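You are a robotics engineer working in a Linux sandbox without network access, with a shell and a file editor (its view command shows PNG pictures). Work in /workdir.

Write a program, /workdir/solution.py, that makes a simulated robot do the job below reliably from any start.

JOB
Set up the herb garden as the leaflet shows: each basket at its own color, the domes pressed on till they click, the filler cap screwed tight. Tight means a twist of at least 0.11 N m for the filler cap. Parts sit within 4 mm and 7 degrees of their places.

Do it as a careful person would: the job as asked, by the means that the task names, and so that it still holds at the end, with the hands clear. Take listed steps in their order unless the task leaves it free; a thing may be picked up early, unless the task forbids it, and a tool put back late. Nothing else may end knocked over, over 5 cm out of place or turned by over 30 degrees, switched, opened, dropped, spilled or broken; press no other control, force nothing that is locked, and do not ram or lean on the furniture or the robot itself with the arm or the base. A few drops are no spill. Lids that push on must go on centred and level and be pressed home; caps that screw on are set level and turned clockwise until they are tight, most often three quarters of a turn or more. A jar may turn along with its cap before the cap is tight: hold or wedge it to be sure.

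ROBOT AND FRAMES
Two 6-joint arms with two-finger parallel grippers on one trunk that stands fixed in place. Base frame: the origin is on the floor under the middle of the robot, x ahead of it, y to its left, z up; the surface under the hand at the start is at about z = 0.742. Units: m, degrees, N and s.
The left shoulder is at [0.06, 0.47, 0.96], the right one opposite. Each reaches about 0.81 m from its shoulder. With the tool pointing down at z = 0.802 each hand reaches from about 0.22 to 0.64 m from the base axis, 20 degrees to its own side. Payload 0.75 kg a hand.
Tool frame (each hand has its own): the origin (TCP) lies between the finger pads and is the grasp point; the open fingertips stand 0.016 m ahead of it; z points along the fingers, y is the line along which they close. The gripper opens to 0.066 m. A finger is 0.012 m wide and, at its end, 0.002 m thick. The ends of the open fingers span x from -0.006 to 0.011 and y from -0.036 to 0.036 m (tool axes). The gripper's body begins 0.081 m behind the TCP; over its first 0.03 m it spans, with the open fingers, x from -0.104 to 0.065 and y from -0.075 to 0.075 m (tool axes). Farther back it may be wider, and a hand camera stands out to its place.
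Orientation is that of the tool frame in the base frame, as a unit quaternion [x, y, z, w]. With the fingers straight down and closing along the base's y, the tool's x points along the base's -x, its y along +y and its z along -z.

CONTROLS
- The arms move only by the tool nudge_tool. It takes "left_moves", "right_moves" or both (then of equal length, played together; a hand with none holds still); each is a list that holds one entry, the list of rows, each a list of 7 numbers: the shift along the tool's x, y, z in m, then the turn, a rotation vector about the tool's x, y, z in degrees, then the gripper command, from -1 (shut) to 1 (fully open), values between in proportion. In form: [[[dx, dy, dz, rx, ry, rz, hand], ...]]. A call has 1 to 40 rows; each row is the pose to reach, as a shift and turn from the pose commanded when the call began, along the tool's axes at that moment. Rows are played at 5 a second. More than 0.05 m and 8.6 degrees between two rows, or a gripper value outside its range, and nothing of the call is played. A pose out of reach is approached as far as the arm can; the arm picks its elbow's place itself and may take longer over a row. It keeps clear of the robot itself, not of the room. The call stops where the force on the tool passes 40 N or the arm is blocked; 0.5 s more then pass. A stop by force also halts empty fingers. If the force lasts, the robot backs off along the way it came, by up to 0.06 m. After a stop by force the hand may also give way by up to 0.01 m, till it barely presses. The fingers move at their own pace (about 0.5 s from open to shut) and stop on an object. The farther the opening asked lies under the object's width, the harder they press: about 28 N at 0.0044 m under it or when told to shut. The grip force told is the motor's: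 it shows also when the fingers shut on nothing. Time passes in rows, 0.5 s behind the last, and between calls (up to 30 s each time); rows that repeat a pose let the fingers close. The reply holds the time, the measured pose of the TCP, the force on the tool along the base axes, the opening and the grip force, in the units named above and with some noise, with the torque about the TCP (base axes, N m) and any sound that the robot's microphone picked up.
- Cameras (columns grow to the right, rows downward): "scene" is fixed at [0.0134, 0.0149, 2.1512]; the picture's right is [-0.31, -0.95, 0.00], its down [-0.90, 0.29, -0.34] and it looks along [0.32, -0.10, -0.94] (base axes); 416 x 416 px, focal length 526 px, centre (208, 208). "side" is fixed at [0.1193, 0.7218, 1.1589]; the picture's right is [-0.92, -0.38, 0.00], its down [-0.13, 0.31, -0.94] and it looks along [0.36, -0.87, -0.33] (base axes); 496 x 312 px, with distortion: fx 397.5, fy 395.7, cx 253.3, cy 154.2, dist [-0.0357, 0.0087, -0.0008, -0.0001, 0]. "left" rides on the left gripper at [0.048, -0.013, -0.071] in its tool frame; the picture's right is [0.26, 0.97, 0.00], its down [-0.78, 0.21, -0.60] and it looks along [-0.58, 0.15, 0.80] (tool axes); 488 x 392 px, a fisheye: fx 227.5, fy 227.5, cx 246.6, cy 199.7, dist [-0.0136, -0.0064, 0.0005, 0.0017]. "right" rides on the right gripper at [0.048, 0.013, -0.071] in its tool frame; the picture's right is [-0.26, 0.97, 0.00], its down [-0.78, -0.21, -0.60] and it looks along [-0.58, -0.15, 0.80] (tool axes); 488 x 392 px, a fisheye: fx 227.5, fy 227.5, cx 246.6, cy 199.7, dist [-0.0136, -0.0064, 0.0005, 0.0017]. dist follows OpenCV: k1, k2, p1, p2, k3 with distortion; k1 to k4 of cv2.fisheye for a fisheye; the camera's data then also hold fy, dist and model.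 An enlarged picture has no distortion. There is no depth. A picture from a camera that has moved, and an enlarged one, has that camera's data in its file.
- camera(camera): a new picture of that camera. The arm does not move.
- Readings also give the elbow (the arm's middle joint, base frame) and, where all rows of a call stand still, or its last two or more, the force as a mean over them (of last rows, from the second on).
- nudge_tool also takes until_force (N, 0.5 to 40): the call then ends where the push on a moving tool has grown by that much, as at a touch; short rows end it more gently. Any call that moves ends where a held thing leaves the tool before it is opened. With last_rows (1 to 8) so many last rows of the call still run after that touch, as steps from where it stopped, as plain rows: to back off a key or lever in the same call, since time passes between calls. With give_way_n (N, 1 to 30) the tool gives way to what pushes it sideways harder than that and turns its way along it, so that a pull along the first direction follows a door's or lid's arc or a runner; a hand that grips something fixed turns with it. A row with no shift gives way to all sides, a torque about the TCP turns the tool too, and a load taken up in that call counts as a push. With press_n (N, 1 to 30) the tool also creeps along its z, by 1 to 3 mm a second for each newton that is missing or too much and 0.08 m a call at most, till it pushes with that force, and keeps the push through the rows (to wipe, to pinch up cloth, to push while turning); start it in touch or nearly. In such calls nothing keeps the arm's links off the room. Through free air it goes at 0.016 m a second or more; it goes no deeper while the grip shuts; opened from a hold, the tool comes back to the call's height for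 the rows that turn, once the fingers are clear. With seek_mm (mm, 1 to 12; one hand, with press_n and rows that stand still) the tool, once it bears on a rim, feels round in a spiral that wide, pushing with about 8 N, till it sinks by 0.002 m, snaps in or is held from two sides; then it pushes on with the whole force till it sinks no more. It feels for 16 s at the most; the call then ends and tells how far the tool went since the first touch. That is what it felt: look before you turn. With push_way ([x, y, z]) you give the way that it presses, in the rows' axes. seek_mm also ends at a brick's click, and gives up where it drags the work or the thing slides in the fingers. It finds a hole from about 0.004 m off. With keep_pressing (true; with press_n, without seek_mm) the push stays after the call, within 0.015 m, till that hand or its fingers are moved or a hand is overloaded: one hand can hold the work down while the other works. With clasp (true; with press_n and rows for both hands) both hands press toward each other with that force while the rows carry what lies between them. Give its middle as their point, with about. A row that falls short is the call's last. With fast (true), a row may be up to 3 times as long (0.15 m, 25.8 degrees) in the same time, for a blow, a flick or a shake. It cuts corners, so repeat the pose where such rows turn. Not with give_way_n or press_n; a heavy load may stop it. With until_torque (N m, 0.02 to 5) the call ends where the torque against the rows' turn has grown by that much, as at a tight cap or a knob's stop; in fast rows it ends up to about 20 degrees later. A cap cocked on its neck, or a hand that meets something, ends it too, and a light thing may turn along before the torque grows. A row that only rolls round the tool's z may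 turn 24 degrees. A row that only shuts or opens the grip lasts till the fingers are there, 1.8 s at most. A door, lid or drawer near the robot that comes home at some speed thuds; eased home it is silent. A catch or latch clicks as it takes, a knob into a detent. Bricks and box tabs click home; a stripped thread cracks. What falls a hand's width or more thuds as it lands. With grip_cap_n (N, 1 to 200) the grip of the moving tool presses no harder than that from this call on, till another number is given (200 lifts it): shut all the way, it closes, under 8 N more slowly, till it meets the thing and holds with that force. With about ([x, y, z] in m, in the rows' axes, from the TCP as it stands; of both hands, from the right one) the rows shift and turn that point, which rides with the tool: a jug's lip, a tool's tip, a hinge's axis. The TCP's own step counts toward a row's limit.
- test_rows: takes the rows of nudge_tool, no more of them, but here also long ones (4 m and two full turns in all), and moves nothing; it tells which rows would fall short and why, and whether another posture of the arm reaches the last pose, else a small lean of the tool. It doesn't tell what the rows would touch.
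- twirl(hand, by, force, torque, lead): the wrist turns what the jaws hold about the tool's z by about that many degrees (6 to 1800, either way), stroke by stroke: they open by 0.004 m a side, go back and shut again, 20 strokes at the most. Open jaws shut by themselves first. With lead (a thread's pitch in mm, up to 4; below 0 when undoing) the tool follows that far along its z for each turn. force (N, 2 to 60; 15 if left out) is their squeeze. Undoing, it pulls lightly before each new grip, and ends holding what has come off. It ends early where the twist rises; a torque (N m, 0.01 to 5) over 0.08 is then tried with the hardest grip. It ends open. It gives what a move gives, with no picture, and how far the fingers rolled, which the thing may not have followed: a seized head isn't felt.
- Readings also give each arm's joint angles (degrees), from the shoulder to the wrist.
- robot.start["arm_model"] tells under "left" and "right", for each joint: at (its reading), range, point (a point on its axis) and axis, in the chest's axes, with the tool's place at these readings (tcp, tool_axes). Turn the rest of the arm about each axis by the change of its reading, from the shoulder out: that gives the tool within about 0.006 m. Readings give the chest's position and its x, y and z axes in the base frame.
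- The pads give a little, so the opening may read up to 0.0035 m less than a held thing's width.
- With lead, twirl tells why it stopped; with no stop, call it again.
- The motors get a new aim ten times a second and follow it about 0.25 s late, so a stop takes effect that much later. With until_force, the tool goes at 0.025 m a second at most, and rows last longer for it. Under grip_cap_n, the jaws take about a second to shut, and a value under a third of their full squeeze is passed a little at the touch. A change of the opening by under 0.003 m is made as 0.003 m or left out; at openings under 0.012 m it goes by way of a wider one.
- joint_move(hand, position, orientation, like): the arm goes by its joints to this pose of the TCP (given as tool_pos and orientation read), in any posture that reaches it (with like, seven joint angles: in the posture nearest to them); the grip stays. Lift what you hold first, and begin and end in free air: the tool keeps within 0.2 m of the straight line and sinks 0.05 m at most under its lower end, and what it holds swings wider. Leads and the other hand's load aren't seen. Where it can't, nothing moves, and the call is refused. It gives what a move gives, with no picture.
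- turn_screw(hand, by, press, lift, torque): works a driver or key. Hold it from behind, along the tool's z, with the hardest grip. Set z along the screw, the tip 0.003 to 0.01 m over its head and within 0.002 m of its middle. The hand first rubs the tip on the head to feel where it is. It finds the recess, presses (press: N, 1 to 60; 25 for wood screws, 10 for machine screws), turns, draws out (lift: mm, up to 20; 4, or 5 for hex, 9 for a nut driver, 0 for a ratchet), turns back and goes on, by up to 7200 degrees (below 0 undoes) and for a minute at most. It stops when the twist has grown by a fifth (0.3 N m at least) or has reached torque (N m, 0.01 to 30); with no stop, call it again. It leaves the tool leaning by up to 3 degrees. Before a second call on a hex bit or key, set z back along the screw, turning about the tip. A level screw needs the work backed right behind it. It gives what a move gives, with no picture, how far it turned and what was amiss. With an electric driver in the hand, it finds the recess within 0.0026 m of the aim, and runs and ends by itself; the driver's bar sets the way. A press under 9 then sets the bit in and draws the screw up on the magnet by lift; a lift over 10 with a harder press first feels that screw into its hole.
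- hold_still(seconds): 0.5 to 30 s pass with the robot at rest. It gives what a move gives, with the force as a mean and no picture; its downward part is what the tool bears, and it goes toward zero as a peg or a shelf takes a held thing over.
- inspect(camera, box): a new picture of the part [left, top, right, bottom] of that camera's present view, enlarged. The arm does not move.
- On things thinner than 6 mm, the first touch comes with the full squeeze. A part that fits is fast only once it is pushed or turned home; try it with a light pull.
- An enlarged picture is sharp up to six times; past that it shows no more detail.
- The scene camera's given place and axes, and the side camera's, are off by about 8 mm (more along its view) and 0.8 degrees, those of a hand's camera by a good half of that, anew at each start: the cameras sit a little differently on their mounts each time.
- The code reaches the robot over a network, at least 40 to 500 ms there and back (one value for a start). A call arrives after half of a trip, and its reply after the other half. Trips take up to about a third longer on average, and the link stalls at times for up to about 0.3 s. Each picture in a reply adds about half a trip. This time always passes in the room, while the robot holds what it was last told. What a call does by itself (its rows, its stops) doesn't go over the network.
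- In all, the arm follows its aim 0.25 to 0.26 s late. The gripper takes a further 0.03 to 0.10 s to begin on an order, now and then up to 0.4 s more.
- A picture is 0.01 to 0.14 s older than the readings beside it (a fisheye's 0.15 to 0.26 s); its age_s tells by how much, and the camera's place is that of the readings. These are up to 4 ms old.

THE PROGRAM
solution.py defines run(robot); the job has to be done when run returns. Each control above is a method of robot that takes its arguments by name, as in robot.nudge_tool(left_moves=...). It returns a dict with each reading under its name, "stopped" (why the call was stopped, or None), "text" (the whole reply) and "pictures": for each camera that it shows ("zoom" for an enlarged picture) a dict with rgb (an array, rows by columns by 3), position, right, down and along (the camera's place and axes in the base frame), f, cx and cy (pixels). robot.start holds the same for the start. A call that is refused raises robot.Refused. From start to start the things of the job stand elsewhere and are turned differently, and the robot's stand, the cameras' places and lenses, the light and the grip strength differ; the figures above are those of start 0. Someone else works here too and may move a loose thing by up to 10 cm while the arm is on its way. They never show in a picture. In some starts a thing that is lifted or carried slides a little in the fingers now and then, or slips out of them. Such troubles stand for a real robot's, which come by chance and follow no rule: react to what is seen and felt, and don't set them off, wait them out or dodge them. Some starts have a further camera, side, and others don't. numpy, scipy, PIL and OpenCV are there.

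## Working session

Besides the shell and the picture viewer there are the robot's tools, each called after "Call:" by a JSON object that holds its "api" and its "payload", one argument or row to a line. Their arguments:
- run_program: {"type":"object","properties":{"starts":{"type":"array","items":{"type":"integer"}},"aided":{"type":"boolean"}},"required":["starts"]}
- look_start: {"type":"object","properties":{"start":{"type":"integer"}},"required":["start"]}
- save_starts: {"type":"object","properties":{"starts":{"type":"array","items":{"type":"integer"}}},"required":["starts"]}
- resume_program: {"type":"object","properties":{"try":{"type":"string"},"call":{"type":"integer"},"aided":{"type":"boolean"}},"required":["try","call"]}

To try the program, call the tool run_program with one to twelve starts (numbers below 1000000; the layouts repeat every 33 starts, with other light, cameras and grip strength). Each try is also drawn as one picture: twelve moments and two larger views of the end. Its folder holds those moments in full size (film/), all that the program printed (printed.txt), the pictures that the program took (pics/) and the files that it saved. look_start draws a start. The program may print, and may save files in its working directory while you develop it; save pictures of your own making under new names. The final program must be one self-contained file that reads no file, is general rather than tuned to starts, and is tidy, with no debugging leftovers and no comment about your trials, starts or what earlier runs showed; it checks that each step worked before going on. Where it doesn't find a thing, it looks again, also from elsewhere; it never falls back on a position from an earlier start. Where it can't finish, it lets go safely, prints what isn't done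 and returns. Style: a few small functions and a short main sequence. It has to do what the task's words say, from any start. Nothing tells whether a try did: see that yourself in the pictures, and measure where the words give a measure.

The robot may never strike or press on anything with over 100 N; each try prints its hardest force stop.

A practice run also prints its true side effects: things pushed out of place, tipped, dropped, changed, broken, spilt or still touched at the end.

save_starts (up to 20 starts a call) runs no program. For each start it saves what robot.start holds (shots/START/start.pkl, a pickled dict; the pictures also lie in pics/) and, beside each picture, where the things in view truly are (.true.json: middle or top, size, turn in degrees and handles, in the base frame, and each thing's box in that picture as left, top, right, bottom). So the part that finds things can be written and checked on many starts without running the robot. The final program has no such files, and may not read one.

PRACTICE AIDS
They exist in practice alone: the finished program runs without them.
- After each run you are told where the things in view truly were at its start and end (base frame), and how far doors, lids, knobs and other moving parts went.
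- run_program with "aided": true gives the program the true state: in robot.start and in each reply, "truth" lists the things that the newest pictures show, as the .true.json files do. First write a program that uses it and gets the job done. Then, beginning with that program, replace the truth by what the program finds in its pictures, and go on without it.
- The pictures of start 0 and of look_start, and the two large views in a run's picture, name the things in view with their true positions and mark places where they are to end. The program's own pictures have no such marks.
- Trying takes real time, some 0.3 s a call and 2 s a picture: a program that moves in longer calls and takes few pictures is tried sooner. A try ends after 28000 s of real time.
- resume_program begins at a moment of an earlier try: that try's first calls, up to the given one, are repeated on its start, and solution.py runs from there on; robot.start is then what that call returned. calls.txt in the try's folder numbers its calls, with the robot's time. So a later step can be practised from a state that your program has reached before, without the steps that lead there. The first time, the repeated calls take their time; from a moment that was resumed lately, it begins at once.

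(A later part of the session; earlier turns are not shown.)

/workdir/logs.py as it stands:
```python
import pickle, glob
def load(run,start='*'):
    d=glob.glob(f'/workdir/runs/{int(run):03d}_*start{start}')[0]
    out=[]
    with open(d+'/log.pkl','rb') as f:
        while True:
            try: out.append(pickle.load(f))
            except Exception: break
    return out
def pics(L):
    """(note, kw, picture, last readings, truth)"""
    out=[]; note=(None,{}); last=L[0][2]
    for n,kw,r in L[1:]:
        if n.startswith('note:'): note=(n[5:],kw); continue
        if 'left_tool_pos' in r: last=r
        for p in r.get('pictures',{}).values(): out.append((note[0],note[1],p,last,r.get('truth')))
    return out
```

```bash
cd /workdir; wc -l src/*; cat src/j_bench.py
```

```text
    57 src/a_kin.py
   146 src/b_shape.py
   102 src/c_view.py
   116 src/d_fit.py
    88 src/dev.py
   224 src/e_parts.py
    55 src/f_chain.py
   188 src/g_belief.py
   124 src/h_map.py
   155 src/i_arm.py
   188 src/j_bench.py
   150 src/k_plan.py
   130 src/l_look.py
   302 src/m_handle.py
    85 src/n_finish.py
    84 src/y_main.py
  2194 total


# ---------------------------------------------------------------- the work place

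BASKETS = ('blue', 'green', 'orange', 'purple', 'yellow')


class Bench:
    """The arms, the cameras and all that is known of the things on the table."""

    def __init__(self, robot):
        self.link, self.belief = link, belief = Link(robot), Belief()
        self.table = Frame(belief, None, pose(0.742 * Z), spread((0, 0, 8), (0.1, 0.1, 0)))
        self.scene = Camera(link, 'scene', belief, None, View(robot.start['pictures']['scene'], None).given,
                            spread((6, 6, 12), 0.6))
        self.arms = [Arm(link, name, belief) for name in ('left', 'right')]
        self.parts, self.top, self.clutter = [], np.zeros(CELLS, np.uint8), np.zeros(CELLS, bool)
        self.blocked = [(BASE_PLATE, pose(-0.05 * Z))]
        self.leaflet, self.tank = self.add('leaflet', LEAFLET, 'white'), self.add('tank', TANK, 'white')
        self.deck, self.lamp = self.add('deck', DECK, 'dark'), self.add('lamp', LAMP, 'white')
        self.post = self.add('post', POST, 'grey')
        self.baskets = {colour: self.add(colour + ' basket', BASKET, colour) for colour in BASKETS}
        self.cap, self.pump = self.add('filler cap', CAP, 'blue'), self.add('pump', PUMP, 'dark')
        self.sponges = [self.add('sponge', SPONGE, 'brown') for _ in HOLES]
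        self.domes = [self.add('dome', DOME, 'clear') for _ in HOLES]
        for arm in self.arms:
            view, fingers = View(robot.start['pictures'][arm.name], arm.camera), finger_shape(round(arm.width / MM))
            self.accept(Fit(view, arm.tool, lambda T: fingers.edges, inv(arm.mount), self.doubt(view, arm.tool)))

    def add(self, name, kind, colour):
        self.parts.append(Part(self.belief, name, kind, colour))
        return self.parts[-1]

    def other(self, arm):
        return self.arms[1 - self.arms.index(arm)]

    def known(self, *but):
        return [part for part in self.parts if part.located and part not in but]

    def squash(self, part):
        """How a soft part is pressed flat by the fingers that hold it."""
        for arm in self.arms:
            if arm.load is part and part.kind.soft:
                across, share = part.local[1, :3], np.clip(1 - (arm.width + 0.7 * MM) / arm.hold.width, 0, 0.25)
                return pose(turn=np.eye(3) - share * np.outer(across, across))
        return pose()

    def edges(self, view, part, T):
        """The edge points of a part that can be seen when T is its pose in the camera."""
        shape, T = part.kind.shape, T @ self.squash(part)
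        eye = np.linalg.inv(T)[:3, 3]
        edges = shape.seen_from(eye)
        edges = edges[view.shows(view.project(apply(T, edges[:, :3])))]
        screens = [(other.kind.shape, inv(other.T) @ view.T @ T, -0.3 * MM) for other in self.known(part)]
        screens += [(shape, pose(), -0.15 * MM), (view.camera.fingers, view.camera.local @ view.aim @ T, 0.8 * MM)]
        screens += [(gripper_shape(round(arm.width / MM)), inv(arm.tool.T) @ view.T @ T, MM)
                    for arm in self.arms if arm.camera is not view.camera]
        for screen, U, margin in screens:
            edges = edges[~screen.hides(apply(U, edges[:, :3]), apply(U, eye), margin)]
        return turned(self.squash(part), edges)

    def doubt(self, view, frame):
        """Covariance of a frame's pose in the camera."""
        H = frame.slope_in(view.camera)
        return H @ self.belief.cov @ H.T + spread(0.3, 0.2)

    def fit(self, view, part):
        return Fit(view, part, lambda T: self.edges(view, part, T), inv(view.T) @ part.T, self.doubt(view, part))

    def accept(self, fit, least=0.55):
        if fit.share > least:
            step = twist(inv(fit.frame.T) @ fit.view.T @ fit.T)
            trust = np.linalg.inv(np.eye(6) + fit.info @ slack(fit.T, fit.middle))
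            self.belief.update(fit.frame.slope_in(fit.view.camera), trust @ fit.info, trust @ (fit.pull + fit.info @ step))
        return fit.share > least

    def observe(self, view, part):
        """Follows a part in a picture. Where its outline fits poorly, it may have slid in the fingers or,
        which takes more to believe, been knocked."""
        fit, sure = self.fit(view, part), 0.6 if part.colour == 'clear' and part.parent is self.table else 0.71
        held = part.parent is view.camera.parent
        if fit.count > 25 and fit.share < (0.96 if held else 0.87):
            other = wide_fit(view, part, lambda T: self.edges(view, part, T), self.doubt(view, part) + part.jolt(), 10)
            margin = 0.03 + (0 if held else 3 * np.exp(-2 * max(other.merit, -3)))
            if other.count > 25 and other.share > sure and other.merit > fit.merit + margin:
                part.loosen(part.jolt())
                fit = other
        jump = np.linalg.norm(apply(view.T @ fit.T, fit.middle) - apply(part.T, fit.middle))
        return self.accept(fit, min(0.55 + 0.05 * jump / MM, sure)) and fit.count >= 20

    def orient(self, view, parts):
        """Finds a group of parts all at once, where the group's pose in the camera is far from sure."""
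        def edges_at(T):
            return np.vstack([turned(U, self.edges(view, part, T @ U)) for part, U in layout])
        layout, cov = [(part, inv(parts[0].T) @ part.T) for part in parts], self.belief.cov.copy()
        found = self.accept(wide_fit(view, parts[0], edges_at, self.doubt(view, parts[0]), 40), 0.6)
        self.belief.cov += 0.03 * (cov - self.belief.cov)
        return found

    def trial(self, views, part, wary, score, T, aslant=0.1):
        """Tries a part at a pose on the table. Returns what that is worth, the fit and what was tried."""
        part.attach(self.table, (4, 4, 0.1), (0.1, 0.1, 5), self.table.T @ T)
        fit = self.fit(best_view(views, part), part)
        surprise = part.surprise(wary) + 0.3 * covers(self.clutter, part.middle)
        part.forget()
        return (fit.share > 0.5) * (score + fit.share - surprise), fit, score, T, aslant

    def perches(self, views, part):
        """The pose, if one shows, at which a fallen part lies aslant on other things."""
        if part.landing is None:
            return []
        part.attach(self.table, (25, 25, 15), (8, 8, 10), part.landing)
        view = best_view(views, part)
        fit = wide_fit(view, part, lambda T: self.edges(view, part, T), self.doubt(view, part), 40)
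        part.forget()
        return [(0.45, inv(self.table.T) @ view.T @ fit.T, 10)] if fit.share > 0.75 and fit.count > 40 else []

    def find(self, views, parts, wary=True):
        """Looks all over the table for those of the parts that are missing, in the pictures of one camera.
        A wary search takes only what shows plainly. A part that was lost may have toppled."""
        chart, found = TableMap(views, self), []
        for part in [part for part in parts if not part.located]:
            rests = part.kind.rests[:1 if part.lost_at is None else None]
            candidates = sum((chart.candidates(part, rest)[:6] for rest in rests), self.perches(views, part))
            trials = [self.trial(views, part, wary, *candidate) for candidate in candidates]
            worth, fit, score, T, aslant = max(trials, key=itemgetter(0), default=(0,) * 5)
            if trials and fit.share < 0.85 and not part.kind.round:
                trials += [self.trial(views, part, wary, score - 0.15, pose(T[:3, 3]) @ U @ pose(turn=T[:3, :3]), aslant)
                           for U in turns(18)]
                worth, fit, score, T, aslant = max(trials, key=itemgetter(0))
            if worth > 0.9 and fit.share > 0.62 * wary:
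                part.attach(self.table, 0, 0, fit.view.T @ fit.T)
                found.append((fit, T, aslant))
        for fit, T, aslant in found:
            fit.frame.attach(self.table, (100, 100, aslant), (aslant, aslant, 20), self.table.T @ T)
            self.accept(fit, 0)

    def overview(self):
        """Enlarged pictures of the whole table from the scene camera."""
        whole = self.scene.shoot()
        ground = whole.pixels([(x, y, 0.74) for x in np.linspace(0.25, 0.7, 5) for y in np.linspace(-0.6, 0.45, 10)])
        middles = np.unique(np.clip(np.round(4 * ground / whole.size), 1, 3), axis=0) * whole.size / 4
        return [self.scene.zoom(middle, whole.size[0] / 4) for middle in middles]

    def map_table(self, views):
        """Notes where things show that are not of the kit, and the rest of the table's top."""
        chart = TableMap(views, self)
        self.clutter = chart.seen & ~chart.bare & ~ndimage.binary_dilation(chart.shadows(self.things()), iterations=5)
        self.top = chart.top * ~ndimage.binary_opening(self.clutter, np.ones((9, 9)))

    def room(self, points, things):
        """How far points are from the table, the robot's base plate and these shapes at their poses."""
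        gaps = np.minimum(points[..., 2] - self.table.T[2, 3], BASE_PLATE.distance(points) - 0.005)
        low, high = points.reshape(-1, 3).min(0) - 0.03, points.reshape(-1, 3).max(0) + 0.03
        for shape, T in things:
            corners = apply(T, shape.corners())
            if (corners.max(0) > low).all() and (corners.min(0) < high).all():
                gaps = np.minimum(gaps, shape.distance(apply(inv(T), points)))
        return gaps

    def things(self, *but):
        return [(part.kind.shape, part.T) for part in self.known(*but) if part.parent not in but]

    def hand_room(self, tools, width, things):
        """Room around the gripper at these poses. More is asked for the farther from the fingertips,
        and an overlap counts threefold."""
        dots = gripper_dots(width)
        gaps = self.room(spread_out(tools, dots), things)
        return (np.minimum(gaps, 3 * gaps) - 0.04 * (TIP[2] - dots[:, 2])).min(-1)


def best_view(views, part):
    return max(views, key=lambda view: view.margin(apply(part.T, part.kind.shape.corners())))


def slack(T, middle):
    """What a single picture cannot tell of a part whose pose in the camera is T, about the middle of what it shows."""
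    sight = apply(T, middle)
    far, A = np.linalg.norm(sight), carry(pose(middle, T[:3, :3].T @ rot(cross(Z, unit(sight)))))
    return A @ spread((0.1 + 0.4 * far, 0.1 + 0.4 * far, 2 * far + 6 * far ** 2), (1.2 * far, 1.2 * far, 0.2 * far)) @ A.T


def turned(T, edges):
    return np.column_stack([apply(T, edges[:, :3]), edges[:, 3:6] @ T[:3, :3].T, edges[:, 6:9] @ T[:3, :3].T, edges[:, 9]])


def spread_out(poses, points):
    return points @ poses[..., :3, :3].swapaxes(-1, -2) + poses[..., None, :3, 3]
```

```bash
cd /workdir; cat src/m_handle.py
```

```text
# ---------------------------------------------------------------- taking and placing

class Seat:
    """Where a part belongs: a place on a holder, give or take some mm. The part is let go so far above it,
    and maybe fastened."""

    def __init__(self, holder, place, within=3.5, above=0, fasten=None):
        self.holder, self.local, self.fasten = holder, pose(np.array(place) * MM), fasten
        self.within, self.above = within * MM, above * MM

    @property
    def T(self):
        return self.holder.T @ self.local

    def holds(self, part):
        T = max(inv(self.T) @ part.T @ part.kind.alike, key=np.trace)
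        gap = apply(T, part.kind.middle) - part.kind.middle
        angle = np.linalg.norm(rotvec(T)[:2 if part.kind.round else 3])
        return (part.parent is self.holder and max(np.hypot(*gap[:2]), angle * 33 * MM) < self.within
                and gap[2] < self.within - MM + min(self.above, 2 * MM))

    def settle(self, part):
        """Takes it that the part lies level in its seat, within its play."""
        sideways = part.kind.play / MM / 1.5
        info = np.linalg.inv(spread((sideways, sideways, 0.5), (0.2, 0.2, 1e3 if part.kind.round else 2)))
        step = twist(max(inv(part.T) @ self.T @ part.kind.alike, key=np.trace))
        part.belief.update(part.slope_in(self.holder), info, info @ step)


def misfit(part, T):
    """How far the part's feet are beside and above their places at the pose T."""
    gaps = apply(part.T, part.kind.feet) - apply(T, part.kind.feet)
    return np.hypot(*gaps.T[:2]).max(), gaps[:, 2].max()


def reach_for(bench, arm, part, hold, width):
    """Brings the open fingers to both sides of a part."""
    def miss():
        return np.abs(apply(inv(arm.tool.T) @ part.T @ hold, TIP) - TIP).max()
    call_up(bench, arm)
    arm.opening = min(width + 3 * SPARE, OPEN)
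    travel(bench, arm, arm.above(part.T @ hold, 0.05))
    if not look(bench, arm, part):
        part.missed.append(part.T)
        raise Trouble('it is not where it was')
    arm.opening = min(width + SPARE, OPEN)
    arm.line(raised(part.T @ hold, 0.025))
    for allowed in (1.8, 1.8, 2.5, 3.5):
        arm.line(part.T @ hold, push=0)
        if not look(bench, arm, part) or miss() > 11 * MM:
            break
        if miss() < allowed * MM:
            return
    raise Trouble('it is not between the fingers')


def take(bench, arm, part, grip, hold):
    part.slide(1.5, 1)
    part.tried.append(grip)
    reach_for(bench, arm, part, hold, grip.width)
    arm.grip(0, part.kind.squeeze)
    if abs(arm.width - grip.width) > 7 * MM:
        raise Trouble('the fingers did not close on it')
    arm.load, arm.hold, part.landing = part, grip, None
    part.attach(arm.tool, 1.5, 3)
    if overhang(part):
        arm.line(pose((overhang(part), 0, 4 * MM)) @ arm.tool.T, push=0)
    arm.rise(0.04)
    watch(bench, arm)


def watch(bench, arm):
    """Looks at the garden and at the part in the hand, which may have slid; returns what is seen."""
    if not arm.holding:
        raise Trouble('it slipped out of the hand')
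    arm.load.loosen(arm.load.jolt() / 50)
    bench.tank.slide(0.3, 0.1)
    seen, helper = look(bench, arm, arm.load, *garden(bench)), bench.other(arm)
    if helper.gaze:
        seen += seen_in(bench, helper.camera.zoom(*helper.gaze), garden(bench) + [arm.load])
    return set(seen)


def can_hold(bench, arm, poses, spare=0):
    """Whether the hand can have its load at these poses, however that has turned in the fingers, with so many
    degrees and mm to spare."""
    part, tools = arm.load, poses @ inv(arm.load.local)
    turn = min(np.linalg.norm(rotvec(T)) for T in part.local @ part.kind.alike @ arm.hold.T)
    return (turn < 35 * DEG and within_limits(arm.aim(tools), spare * DEG).all()
            and bench.hand_room(tools, arm.width, bench.things(part)).min() > 3 * (spare - 4) * MM)


def lower(bench, arm, poses, push=None):
    """Takes the held part through these poses and tells how far it ends from the last one."""
    if not can_hold(bench, arm, poses):
        raise Trouble('it has shifted too far in the fingers')
    for T in poses @ inv(arm.load.local):
        arm.line(T, push)
    if arm.load not in watch(bench, arm) and arm.load not in watch(bench, arm):
        raise Trouble('it does not show in the hand')
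    return misfit(arm.load, poses[-1])


def bring(bench, arm, seat):
    """Carries the part over its seat, turned the way that suits the arm best."""
    part = arm.load
    costs = options(bench, part, seat.T, part.kind.depth + 0.01, [arm.hold])[1][bench.arms.index(arm), 0]
    nominal = inv(part.kind.alike[costs.argmin()] @ arm.hold.T)
    part.attach(arm.tool, 1, 1.5, arm.tool.T @ max(part.local @ part.kind.alike, key=lambda T: (T * nominal).sum()))
    travel(bench, arm, arm.above(seat.T @ inv(part.local), part.kind.depth + 0.025))
    if not watch(bench, arm) > {part} or part.kind.play < MM:
        call_helper(bench, arm, seat)
        if not watch(bench, arm) > {part}:
            raise Trouble('it or its place does not show')


def call_helper(bench, arm, seat):
    kind, helper = arm.load.kind, bench.other(arm)
    if not helper.gaze:
        look_on(bench, helper, apply(seat.T, kind.feet.mean(0) + (kind.depth + 0.01) * Z), 0.1)


def swoop(kind, way):
    """Poses from the seat by which a part comes in, leaning, along a way: its low edge catches and guides it."""
    foot, tilt = kind.feet.mean(0), cross(Z, way * kind.lean)
    marks = ((-2.5, 8, 1), (-2.5, 1.2, 1), (3, 0, 1), (3, -3, 0.5)) if tilt.any() else ((0, 4, 0),)
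    return np.array([pose(foot + along * MM * way + max(kind.depth + height * MM, -MM) * Z, share * tilt) @ pose(-foot)
                     for along, height, share in marks + ((0, -6, 0),)])


def ways_in(bench, arm, seat):
    """The swoops that the arm can make, the easy ones first, and the way straight down, over and over."""
    kind = arm.load.kind
    out = unit(apply(inv(seat.T), arm.foot[:3, 3]) * (-1, -1, 0))
    swoops = [swoop(kind, apply(T, out if kind.round else -np.sign(out))) for T in turns(4)]
    swoops.sort(key=lambda poses: np.floor(strain(arm, seat.T @ poses @ inv(arm.load.local)).max() / 3))
    while True:
        yield from (poses for poses in swoops if can_hold(bench, arm, seat.T @ poses, 2))
        yield swoop(kind, 0 * X)


def enter(bench, arm, seat):
    """Lines the part up just over its seat and tries whether it goes in: from each side, in the end also round about."""
    kind = arm.load.kind
    for k, poses in zip(range(14), ways_in(bench, arm, seat)):
        poses = pose(0.2 * kind.play * max(k - 4, 0) * rot(2.4 * k * Z) @ X) @ poses
        for _ in range(3):
            if lower(bench, arm, seat.T @ poses[:1])[0] < kind.play:
                break
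        if lower(bench, arm, seat.T @ poses[1:], 0)[1] < 2.7 * MM:
            return
        arm.rise(7 * MM)
        call_helper(bench, arm, seat)
    raise Trouble('it does not go in')


def drop_height(bench, arm, seat):
    """How far above its seat the part is let go: higher than planned, if the fingertips come too near the holder."""
    heights, holder = seat.above * np.linspace(1, 2.2, 12), (seat.holder.kind.shape, seat.holder.T)
    tools = np.array([raised(seat.T, height) for height in heights]) @ inv(arm.load.local)
    return min(heights[bench.hand_room(tools, arm.width + SPARE, [holder]) > 5 * MM], default=heights[-1])


def sink(bench, arm, seat):
    """Lowers the part home, pushing harder where it sticks; returns how far it has still to drop."""
    for push in (0, 1, 2, 3, 5, 8, 12, None):
        above, fall = misfit(arm.load, seat.T)[1], drop_height(bench, arm, seat)
        if above < fall + 2 * MM:
            return fall
        if push is None:
            raise Trouble('it does not go down')
        lower(bench, arm, raised(seat.T, max(above - 25 * arm.load.kind.play, fall))[None], push)


def release(bench, arm, holder, fall=0):
    """Lets go, draws the hand back and tells whether the part is seen where it was put."""
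    arm.grip(arm.width + SPARE)
    if arm.width < min(arm.hold.width, arm.opening - 3 * MM):
        arm.grip(0, arm.load.kind.squeeze)
        raise Trouble('the fingers have no room to open')
    part, arm.load = arm.load, None
    part.attach(holder, (1.5, 1.5, 3), 3, raised(part.T, -fall))
    arm.rise(0.04)
    return part in look(bench, arm, *garden(bench), part)


def lay(bench, arm, T):
    """Brings the held part down to the pose T on the table."""
    part = arm.load
    tools, costs = options(bench, part, T, 0.03, arm.holds())
    tool = tools[cheapest(costs[bench.arms.index(arm)])]
    travel(bench, arm, arm.above(tool, 0.03))
    watch(bench, arm)
    arm.line(raised(tool, apply(T, part.kind.middle)[2] - apply(tool @ part.local, part.kind.middle)[2] - MM), push=0)


def set_down(bench, arm, T):
    """Puts the held part on the table. A place where that fails counts as blocked from then on."""
    bench.blocked.append((arm.load.kind.shape, T))
    lay(bench, arm, T)
    bench.blocked.pop()
    release(bench, arm, bench.table)


def move(bench, part, seat):
    """Brings a part to its seat, or first to another place on the table where one grip will not do."""
    arm, grip, hold, stopover = plan(bench, part, seat.T)
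    take(bench, arm, part, grip, hold)
    if stopover is not None:
        return set_down(bench, arm, stopover)
    bring(bench, arm, seat)
    enter(bench, arm, seat)
    fall = sink(bench, arm, seat)
    if not (release(bench, arm, seat.holder, fall) and seat.holds(part)):
        raise Trouble('it does not show in its place')


def hemmed_in(bench, part):
    """Whether a part will be much harder to reach once the garden before it has grown."""
    grown = [(Shape(box(-150, 150, -55, 55, 0, 100)), bench.tank.T)]
    now, later = (options(bench, part, part.T, 0.03, obstacles=things)[1].min() for things in ([], grown))
    return later > max(now + 3, 12)


def fetch(bench, part):
    """Moves a part to a free place on the table."""
    tools, costs = options(bench, part, part.T, 0.03)
    a, g, k = cheapest(costs)
    take(bench, bench.arms[a], part, part.grips[g], inv(part.T) @ tools[g, k])
    set_down(bench, bench.arms[a], free_place(bench, bench.arms[a]))
    return True


def note_fall(bench, part):
    """Takes it that a part has fallen about straight down, till it met something."""
    poses = np.array([raised(part.T, -depth) for depth in np.arange(0, 0.4, 0.005)])
    part.landing = poses[np.argmax(bench.room(spread_out(poses, part.kind.shape.dots), bench.things(part)).min(1) < 0)]
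    part.attach(bench.tank, 0, 0, part.landing)


def free_hands(bench):
    """Puts down what the hands still hold and lifts them clear."""
    for arm in bench.arms:
        if arm.load and not arm.holding:
            arm.load.lose()
            arm.load = None
        if not arm.load and arm.opening == 0:
            arm.grip(arm.width + SPARE)
        if not parked(arm):
            arm.rise(0.03, plumb=arm.load.kind.depth if arm.load else 0)
            arm.reset()
        if arm.load:
            set_down(bench, arm, free_place(bench, arm))


def find_again(bench, part, seat=None):
    """Looks for a part in its seat and on the table."""
    if seat and part.parent is seat.holder and shows(bench, part):
        return
    lifted = part.parent is not bench.table
    part.lose()
    find_garden(bench)
    bench.find(bench.overview(), [part])
    if part.located and part.toppled:
        part.lose()  # which end is which shows only from near
    elif seat and lifted and not part.located:
        part.attach(seat.holder, (1.5, 1.5, 3), 3, seat.T)
        if not shows(bench, part):
            part.forget()
    sweep(bench, [part])


def too_far(bench, part):
    out = part.middle - nearest_arm(bench, part.middle).foot[:3, 3]
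    return np.hypot(*out[:2]) > 0.65 and np.isinf(options(bench, part, part.T, 0.03)[1].min())


def swing(bench, arm, part):
    """The first and the last pose of the post, as this arm holds it out and sweeps the part toward the other arm."""
    out, hub = part.middle - arm.foot[:3, 3], (*arm.foot[:2, 3], bench.table.T[2, 3] + 6 * MM)
    held = pose((np.hypot(*out[:2]) - 0.05) * X, Z * np.pi / 2) @ POST.rests[0]
    return [pose(hub, Z * (np.arctan2(out[1], out[0]) + arm.side * angle * DEG)) @ held for angle in (3.5, -4)]


def rake(bench, part):
    """Brings a part nearer that no hand can reach, by means of the post."""
    if not shows(bench, part):
        part.missed.append(part.T)
        raise Trouble('it is not where it was')
    find_again(bench, bench.post)
    first, last = min((swing(bench, arm, part) for arm in bench.arms),
                      key=lambda poses: sum(options(bench, bench.post, T, 0.05)[1].min() for T in poses))
    arm, grip, hold, stopover = plan(bench, bench.post, first)
    take(bench, arm, bench.post, grip, hold)
    if stopover is not None:
        return set_down(bench, arm, stopover)
    lay(bench, arm, first)
    arm.line(last @ inv(first) @ arm.tool.T, push=0)
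    free_hands(bench)
    find_again(bench, part)
```

```bash
cd /workdir; cat src/g_belief.py | sed -n 75,190p; cat src/l_look.py src/y_main.py
```

```text
        self.zero = self.zero + step
        self.origin = pose((chain(self.HOME) - chain(self.HOME + self.zero))[6, :3, 3])
        self.local = self.origin @ chain(self.read + self.zero)[6]

    def motion(self):
        J = jacobian(chain(self.read + self.zero))
        J[:3] -= jacobian(chain(self.HOME + self.zero))[:3]
        return carry(pose(self.T[:3, 3])) @ J


def level(T, mm, degrees):
    """A spread given along the base's axes, in the axes of the pose T."""
    A = carry(pose(turn=T[:3, :3].T))
    return A @ spread(mm, degrees) @ A.T


class Part(Frame):
    """A thing of the kit. It has no parent while it is not known where it is. tried lists the grips used on it,
    missed the poses at which it was sought in vain. landing is about where it came down after a fall."""

    def __init__(self, belief, name, kind, colour):
        self.name, self.kind, self.colour = name, kind, colour
        self.tried, self.missed, self.lost_at, self.landing = [], [], None, None
        super().__init__(belief, None, pose(), spread(0, 0))

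    @property
    def located(self):
        return self.parent.located if isinstance(self.parent, Part) else self.parent is not None

    @property
    def middle(self):
        return apply(self.T, self.kind.middle)

    @property
    def toppled(self):
        return self.T[2, :3] @ self.kind.rests[0][2, :3] < 0.9

    @property
    def grips(self):
        return self.kind.grips + (self.kind.fallen if self.toppled else [])

    def loosen(self, cov):
        free = np.r_[np.ones(5), not self.kind.round]
        super().loosen(cov * free * free[:, None])

    def attach(self, parent, mm, degrees, T=None):
        T = self.T if T is None else T
        self.put(parent, inv(parent.T) @ T, level(T, mm, degrees))

    def forget(self):
        self.put(None, pose(), spread(0, 0))

    def lose(self):
        self.lost_at = self.middle if self.located else self.lost_at
        self.forget()

    def surprise(self, wary):
        """How much speaks against the part being found at its present pose."""
        again = sum(np.linalg.norm((T - self.T)[:3, 3]) < 0.015 and T[2, :3] @ self.T[2, :3] > 0.9 for T in self.missed)
        far = 0.25 if self.lost_at is None else min(0.1 + np.linalg.norm(self.middle - self.lost_at), 0.4)
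        return wary * far + min(0.09 * (again + self.toppled) ** 2, 0.5)

    def jolt(self):
        """How the part may move unnoticed: by sliding on the table, in the fingers or in its seat."""
        if not self.parent.parent:
            return level(self.T, (5, 5, 0.2), (0.2, 0.2, 4))
        if isinstance(self.parent, Part):
            return spread((1.5, 1.5, 3), 3)
        A = carry(inv(self.local) @ pose(TIP))
        return A @ spread((3, 0.5, 4), (4, 12, 4)) @ A.T + level(self.T, (0, 0, 3.5), 0)

    def slide(self, mm, degrees):
        """Allows for the part having slid on what it stands on."""
        self.loosen(level(self.T, (mm, mm, 0), (0, 0, degrees)))


class Trouble(Exception):
    """A step did not go as planned."""


MISHAPS = Trouble, ValueError, IndexError, cv2.error  # the sums may fail on a picture that shows nothing of use


class Link:
    """Calls the robot's controls and counts the clicks that it hears."""

    def __init__(self, robot):
        self.robot, self.start, self.clicks = robot, robot.start, 0

    def call(self, control, **arguments):
        try:
            reply = getattr(self.robot, control)(**arguments)
        except self.robot.Refused as refusal:
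            raise Trouble(refusal) from refusal
        self.clicks += any(sound in reply['text'] for sound in ('click', 'snap'))
        return reply


class Camera(Frame):
    def __init__(self, link, name, belief, parent, local, cov):
        super().__init__(belief, parent, local, cov)
        self.link, self.name, self.fingers = link, name, Shape()

    def shoot(self):
        self.whole = View(self.link.call('camera', camera=self.name)['pictures'][self.name], self)
        return self.whole

    def zoom(self, middle, half):
        """An enlarged picture of a square of the last whole one."""
        size = self.whole.size
        half = np.clip(half, size[0] / 12, size.min() / 2)
        middle = np.clip(middle, half, size - half)
        reply = self.link.call('inspect', camera=self.name, box=np.r_[middle - half, middle + half].astype(int).tolist())
        return View(reply['pictures']['zoom'], self, self.whole)


# ---------------------------------------------------------------- looking around

def views(bench, arm, spots):
    """Pictures with a target before the fingers, from those spots that the arm can get to. A spot is the target,
    the heading from the way out from the shoulder, the tool's tilt and its distance."""
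    if not any(other.load for other in bench.arms):
        call_up(bench, arm)
    for target, heading, tilt, distance in spots:
        out = target - arm.foot[:3, 3]
        T = pose(target, Z * (np.arctan2(out[1], out[0]) + arm.side * heading * DEG)) @ pose(turn=Y * (180 - tilt) * DEG)
        T = arm.lifted(T @ pose(distance * np.array([0.2, 0, -1])), 0, 0.56)
        if within_limits(arm.aim(T), 3 * DEG) and bench.hand_room(T, OPEN, bench.things()) > 0.02:
            arm.opening = OPEN
            travel(bench, arm, T)
            yield arm.shoot()


def calibrate(bench, arm):
    """Learns the arm's errors from views of the parts in several postures."""
    parts, oriented = bench.known(bench.leaflet), False
    if not parts:
        raise Trouble('the scene camera does not show the parts')
    far = parts[0].T[:3, 3]
    near = np.array([0.38, 0.3 * arm.side, far[2]])
    for view in views(bench, arm, ((far, 0, 0, 0.24), (near, 0, 0, 0.2), (near, 70, -15, 0.16), (far, 50, 20, 0.2),
                                   (far, -30, 25, 0.18))):
        oriented = oriented or bench.orient(view, parts)
        for part in bench.known():
            if oriented and np.linalg.norm((part.T - view.T)[:3, 3]) < 0.42:
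                bench.observe(view, part)
    if not oriented:
        raise Trouble(f'the {arm.name} camera does not show the parts')


def nearest_arm(bench, point):
    return min(bench.arms, key=lambda arm: np.linalg.norm(point - arm.foot[:3, 3]))


def table_views(bench, hints):
    """Pictures from the hands' cameras: of these points first, then of the whole table."""
    for point in hints:
        yield from views(bench, nearest_arm(bench, point), [(point, 0, 20, 0.08), (point, 0, 35, 0.16)])
    places = ((0.3, 0.58), (0.55, 0.55), (0.6, 0.25), (0.45, 0.05), (0.24, 0.15), (0.26, 0.35))
    for posture, arm in product(((0, -10, 0.24), (60, -25, 0.16)), bench.arms[::-1]):
        yield from views(bench, arm, [(np.array([x, y * arm.side, bench.table.T[2, 3]]), *posture) for x, y in places])


def sweep(bench, parts):
    """Looks over the table till all of these parts are found: warily, and then once more."""
    for wary in (True, False):
        pictures = table_views(bench, [part.lost_at for part in parts if part.lost_at is not None])
        while (missing := [part for part in parts if not part.located]) and (view := next(pictures, None)):
            bench.find([view], missing, wary)
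    if missing:
        raise Trouble('no camera shows the ' + ' or the '.join(part.name for part in missing))


def look_around(bench):
    for arm in bench.arms:
        arm.reset()
        arm.rise(max(1.03 - arm.tool.T[2, 3], 0.01))
    call_up(bench, None)
    overview = bench.overview()
    bench.find(overview, bench.parts)
    bench.find(overview, [bench.leaflet], wary=False)
    for arm in bench.arms:
        calibrate(bench, arm)
    call_up(bench, None)
    bench.find(overview, bench.parts)
    sweep(bench, [part for part in bench.parts if part is not bench.leaflet])
    bench.map_table(overview)


def seen_in(bench, view, parts):
    return [part for part in dict.fromkeys(parts) if bench.observe(view, part)]


def look(bench, arm, *parts):
    """Takes a picture with the hand's camera; returns those of the parts that it finds there."""
    return seen_in(bench, arm.shoot(), parts)


def look_on(bench, arm, target, radius):
    """Sets the free hand to watch a place from the side."""
    for view in islice(views(bench, arm, [(target, heading, 60, 0.32) for heading in (-45, -25, 0)]), 1):
        arm.gaze = view.around(target, radius)


def garden(bench):
    """The tank and all that is built on it."""
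    parts = [bench.tank]
    for holder in parts:
        parts += [part for part in bench.parts if part.parent is holder]
    return parts


def from_above(bench, part, radius):
    """An enlarged picture of what lies around the part, with both arms out of the way."""
    call_up(bench, None)
    return bench.scene.zoom(*bench.scene.shoot().around(part.middle, radius))


def find_garden(bench):
    """Makes sure of where the garden stands; it may have been pushed."""
    view, parts = from_above(bench, bench.tank, 0.3), garden(bench)
    if not seen_in(bench, view, [part for part in parts if part in (bench.tank, bench.deck)]):
        bench.tank.slide(50, 15)
        if not bench.orient(view, parts):
            raise Trouble('the tank does not show')


def shows(bench, part):
    """Looks at a part from several sides and tells whether it is there."""
    pictures = views(bench, nearest_arm(bench, part.middle), [(part.middle, heading, 35, 0.09) for heading in (-35, 0, 35)])
    seen = [part in seen_in(bench, view, garden(bench) + [part]) for view in pictures]
    return 2 * sum(seen) > len(seen)


def label_colours(bench):
    """The colours of the deck's labels, hole by hole."""
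    def hue(logs):
        return unit(logs - logs.mean(-1, keepdims=True))
    view = from_above(bench, bench.deck, 0.2)
    bench.observe(view, bench.deck)
    spots = np.array([[(x + u, v, DECK_TOP) for u in range(-18, 19, 2) for v in range(-49, -39)] for x, _ in HOLES])
    labels = hue(np.log(view.sample(view.pixels(apply(bench.deck.T, spots * MM))).mean(1) + 8))
    baskets = hue(np.array([(COLOURS[name][0], 0, COLOURS[name][1]) for name in bench.baskets]))
    return [list(bench.baskets)[k] for k in linear_sum_assignment(labels @ baskets.T, maximize=True)[1]]


# ---------------------------------------------------------------- the job

def left_to_right(parts):
    return sorted(parts, key=lambda part: -part.T[1, 3])


def steps(bench):
    """Each part with its seat, in the leaflet's order."""
    yield bench.pump, Seat(bench.tank, (*CRADLE, FLOOR))
    on_tank = bench.deck, Seat(bench.tank, (0, 0, RIM - LIP))
    yield on_tank
    yield bench.cap, Seat(bench.deck, (*NECK, NECK_TOP - 3), fasten=screw)
    yield on_tank  # the screwing may have shifted it
    for colour, hole in zip(label_colours(bench), HOLES):
        yield bench.baskets[colour], Seat(bench.deck, (*hole, DECK_TOP - FLANGE))
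    baskets = left_to_right(bench.baskets.values())
    for sponge, basket in zip(left_to_right(bench.sponges), baskets):
        yield sponge, Seat(basket, (0, 0, 3), above=9)
    for dome, basket in zip(left_to_right(bench.domes), baskets):
        yield dome, Seat(basket, (0, 0, 39), above=2, fasten=press)
    yield bench.post, Seat(bench.tank, (*SOCKET, SOCKET_FLOOR + 80), within=5)
    yield bench.lamp, Seat(bench.post, (0, -LAMP_SOCKET[1], 80 - LAMP.depth / MM), within=8)


def install(bench, part, seat):
    if part.parent is bench.table and part not in (bench.post, bench.lamp) and too_far(bench, part):
        rake(bench, part)
    elif not seat.holds(part):
        move(bench, part, seat)
    if not seat.holds(part):
        return False
    if seat.fasten:
        seat.fasten(bench, part, seat)
    elif not seat.above:
        seat.settle(part)
    return True


def attempt(work, bench, part, *seat):
    """Repeats a piece of work till it is done. After a trouble it frees the hands and finds the part again."""
    bench.link.clicks, troubled = 0, False
    for _ in range(12):
        try:
            if troubled:
                free_hands(bench)
                find_again(bench, part, *seat)
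                troubled = False
            if work(bench, part, *seat):
                return
        except MISHAPS as trouble:
            print(f'{part.name}: {trouble}')
            troubled = True
    raise Trouble(f'the {part.name} could not be fitted')


def withdraw(bench):
    """Takes the hands away. What they cannot put down is let go in the end."""
    for count in range(4):
        try:
            free_hands(bench)
            return call_up(bench, None)
        except MISHAPS as trouble:
            print(f'withdrawing: {trouble}')
        for arm in bench.arms:
            arm.load = None if count else arm.load


def run(robot):
    bench = Bench(robot)
    done = {bench.leaflet, bench.tank}
    try:
        look_around(bench)
        for part in bench.known(*done, bench.pump, bench.deck):
            if hemmed_in(bench, part):
                attempt(fetch, bench, part)
        for part, seat in steps(bench):
            done.discard(part)
            attempt(install, bench, part, seat)
            done.add(part)
    except MISHAPS as trouble:
        print(f'Stopped, as {trouble}. Not done:', ', '.join(part.name for part in bench.parts if part not in done))
    withdraw(bench)
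```

```bash
cd /workdir; cat st.py; cat res.sh; cat x4.py; ls runs | tail -5; ls runs/051_start143; cat t.py | head -50
```

```text
"""state(run,start,call) -> bench as saved at that call"""
from mock import *
import logs
def state(run,start,call):
    d=glob.glob(f'/workdir/runs/{int(run):03d}_*start{start}')[0]
    class R:
        class Refused(Exception): pass
        start=pickle.load(open(d+'/log.pkl','rb'))[2] if os.path.exists(d+'/log.pkl') else pickle.load(open('/workdir/shots/%s/start.pkl'%d.split('start')[1],'rb'))
    b=Bench(R); F=b.belief.frames; f=open(d+'/states.pkl','rb'); n=-1
    while n<call: n,s=pickle.load(f)
    for fr,(p,dd) in zip(F,s['frames']): vars(fr).update(dd); fr.parent=None if p is None else F[p]
    for a,dd in zip(b.arms,s['arms']): vars(a).update({k:v for k,v in dd.items() if k=='command' or np.shape(v)==np.shape(getattr(a,k,None))})
    b.belief.cov=s['cov']; b.top=np.unpackbits(s['top']).reshape(b.top.shape); b.clutter=np.unpackbits(s['clutter']).reshape(b.top.shape)>0
    return b
#!/bin/sh
# res.sh try stepcall count [extra.py]
cd /workdir; (cat xr.py; echo "_COUNT=$3"; echo "_which=lambda r: ('/workdir/runs/$1', $2, '')"; [ -n "$4" ] && cat $4) > x4.py; ./build.sh dev x4.py

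import glob as _glob
def _which(robot):
    for d in sorted(_glob.glob('/workdir/runs/*_start*'))[::-1]:
        try: calls = open(d + '/calls.txt').readlines(); lines = [l for l in open(d + '/dev.txt') if ' STEP ' in l]
        except Exception: continue
        if not _glob.glob(d + '/found.pkl'): continue
        for l in lines:
            w = l.split()
            if abs(float(calls[int(w[0]) - 1].split()[1]) - robot.start['t']) < 0.051:
                s = _pickle.load(open(d + '/log.pkl', 'rb'))[2]
                if np.allclose(s['chest position'], robot.start.get('chest position', s['chest position']), atol=2e-3): return d, int(w[0]), w[4]
def _run(robot):
    d, call, name = _which(robot); print(d, call, name); bench = _load(robot, d, call); count = _COUNT
    try:
        for part, seat in steps(bench):
            if part.parent is not seat.holder or (part is bench.deck and count < _COUNT):
                attempt(install, bench, part, seat); count -= 1
                if not count: break
    except Trouble as t: print('Stopped', t)
    withdraw(bench)
def left_to_right(parts):
    return sorted(parts, key=lambda part: (not isinstance(part.parent, Part), -part.T[1, 3]))
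_COUNT=1
_which=lambda r: ('/workdir/runs/049_start143', 74, '')
_sweep = sweep
def sweep(bench, parts):
    _save(bench); log('SWEEP'); 
    try: _sweep(bench, parts)
    except Trouble: raise SystemExit
049_start142
049_start143
049_start149
049_start150
051_start143
calls.txt
dev.txt
film
film.png
fits.pkl
log.pkl
obs.pkl
pics
printed.txt
solution.py
states.pkl
import logs
L=logs.load(51,143)
for n,kw,r in L[::-1]:
    t=[t for t in r.get('truth',[]) if 'deck' in t['name'] or 'dome' in t['name']]
    if t: print(t); break
```

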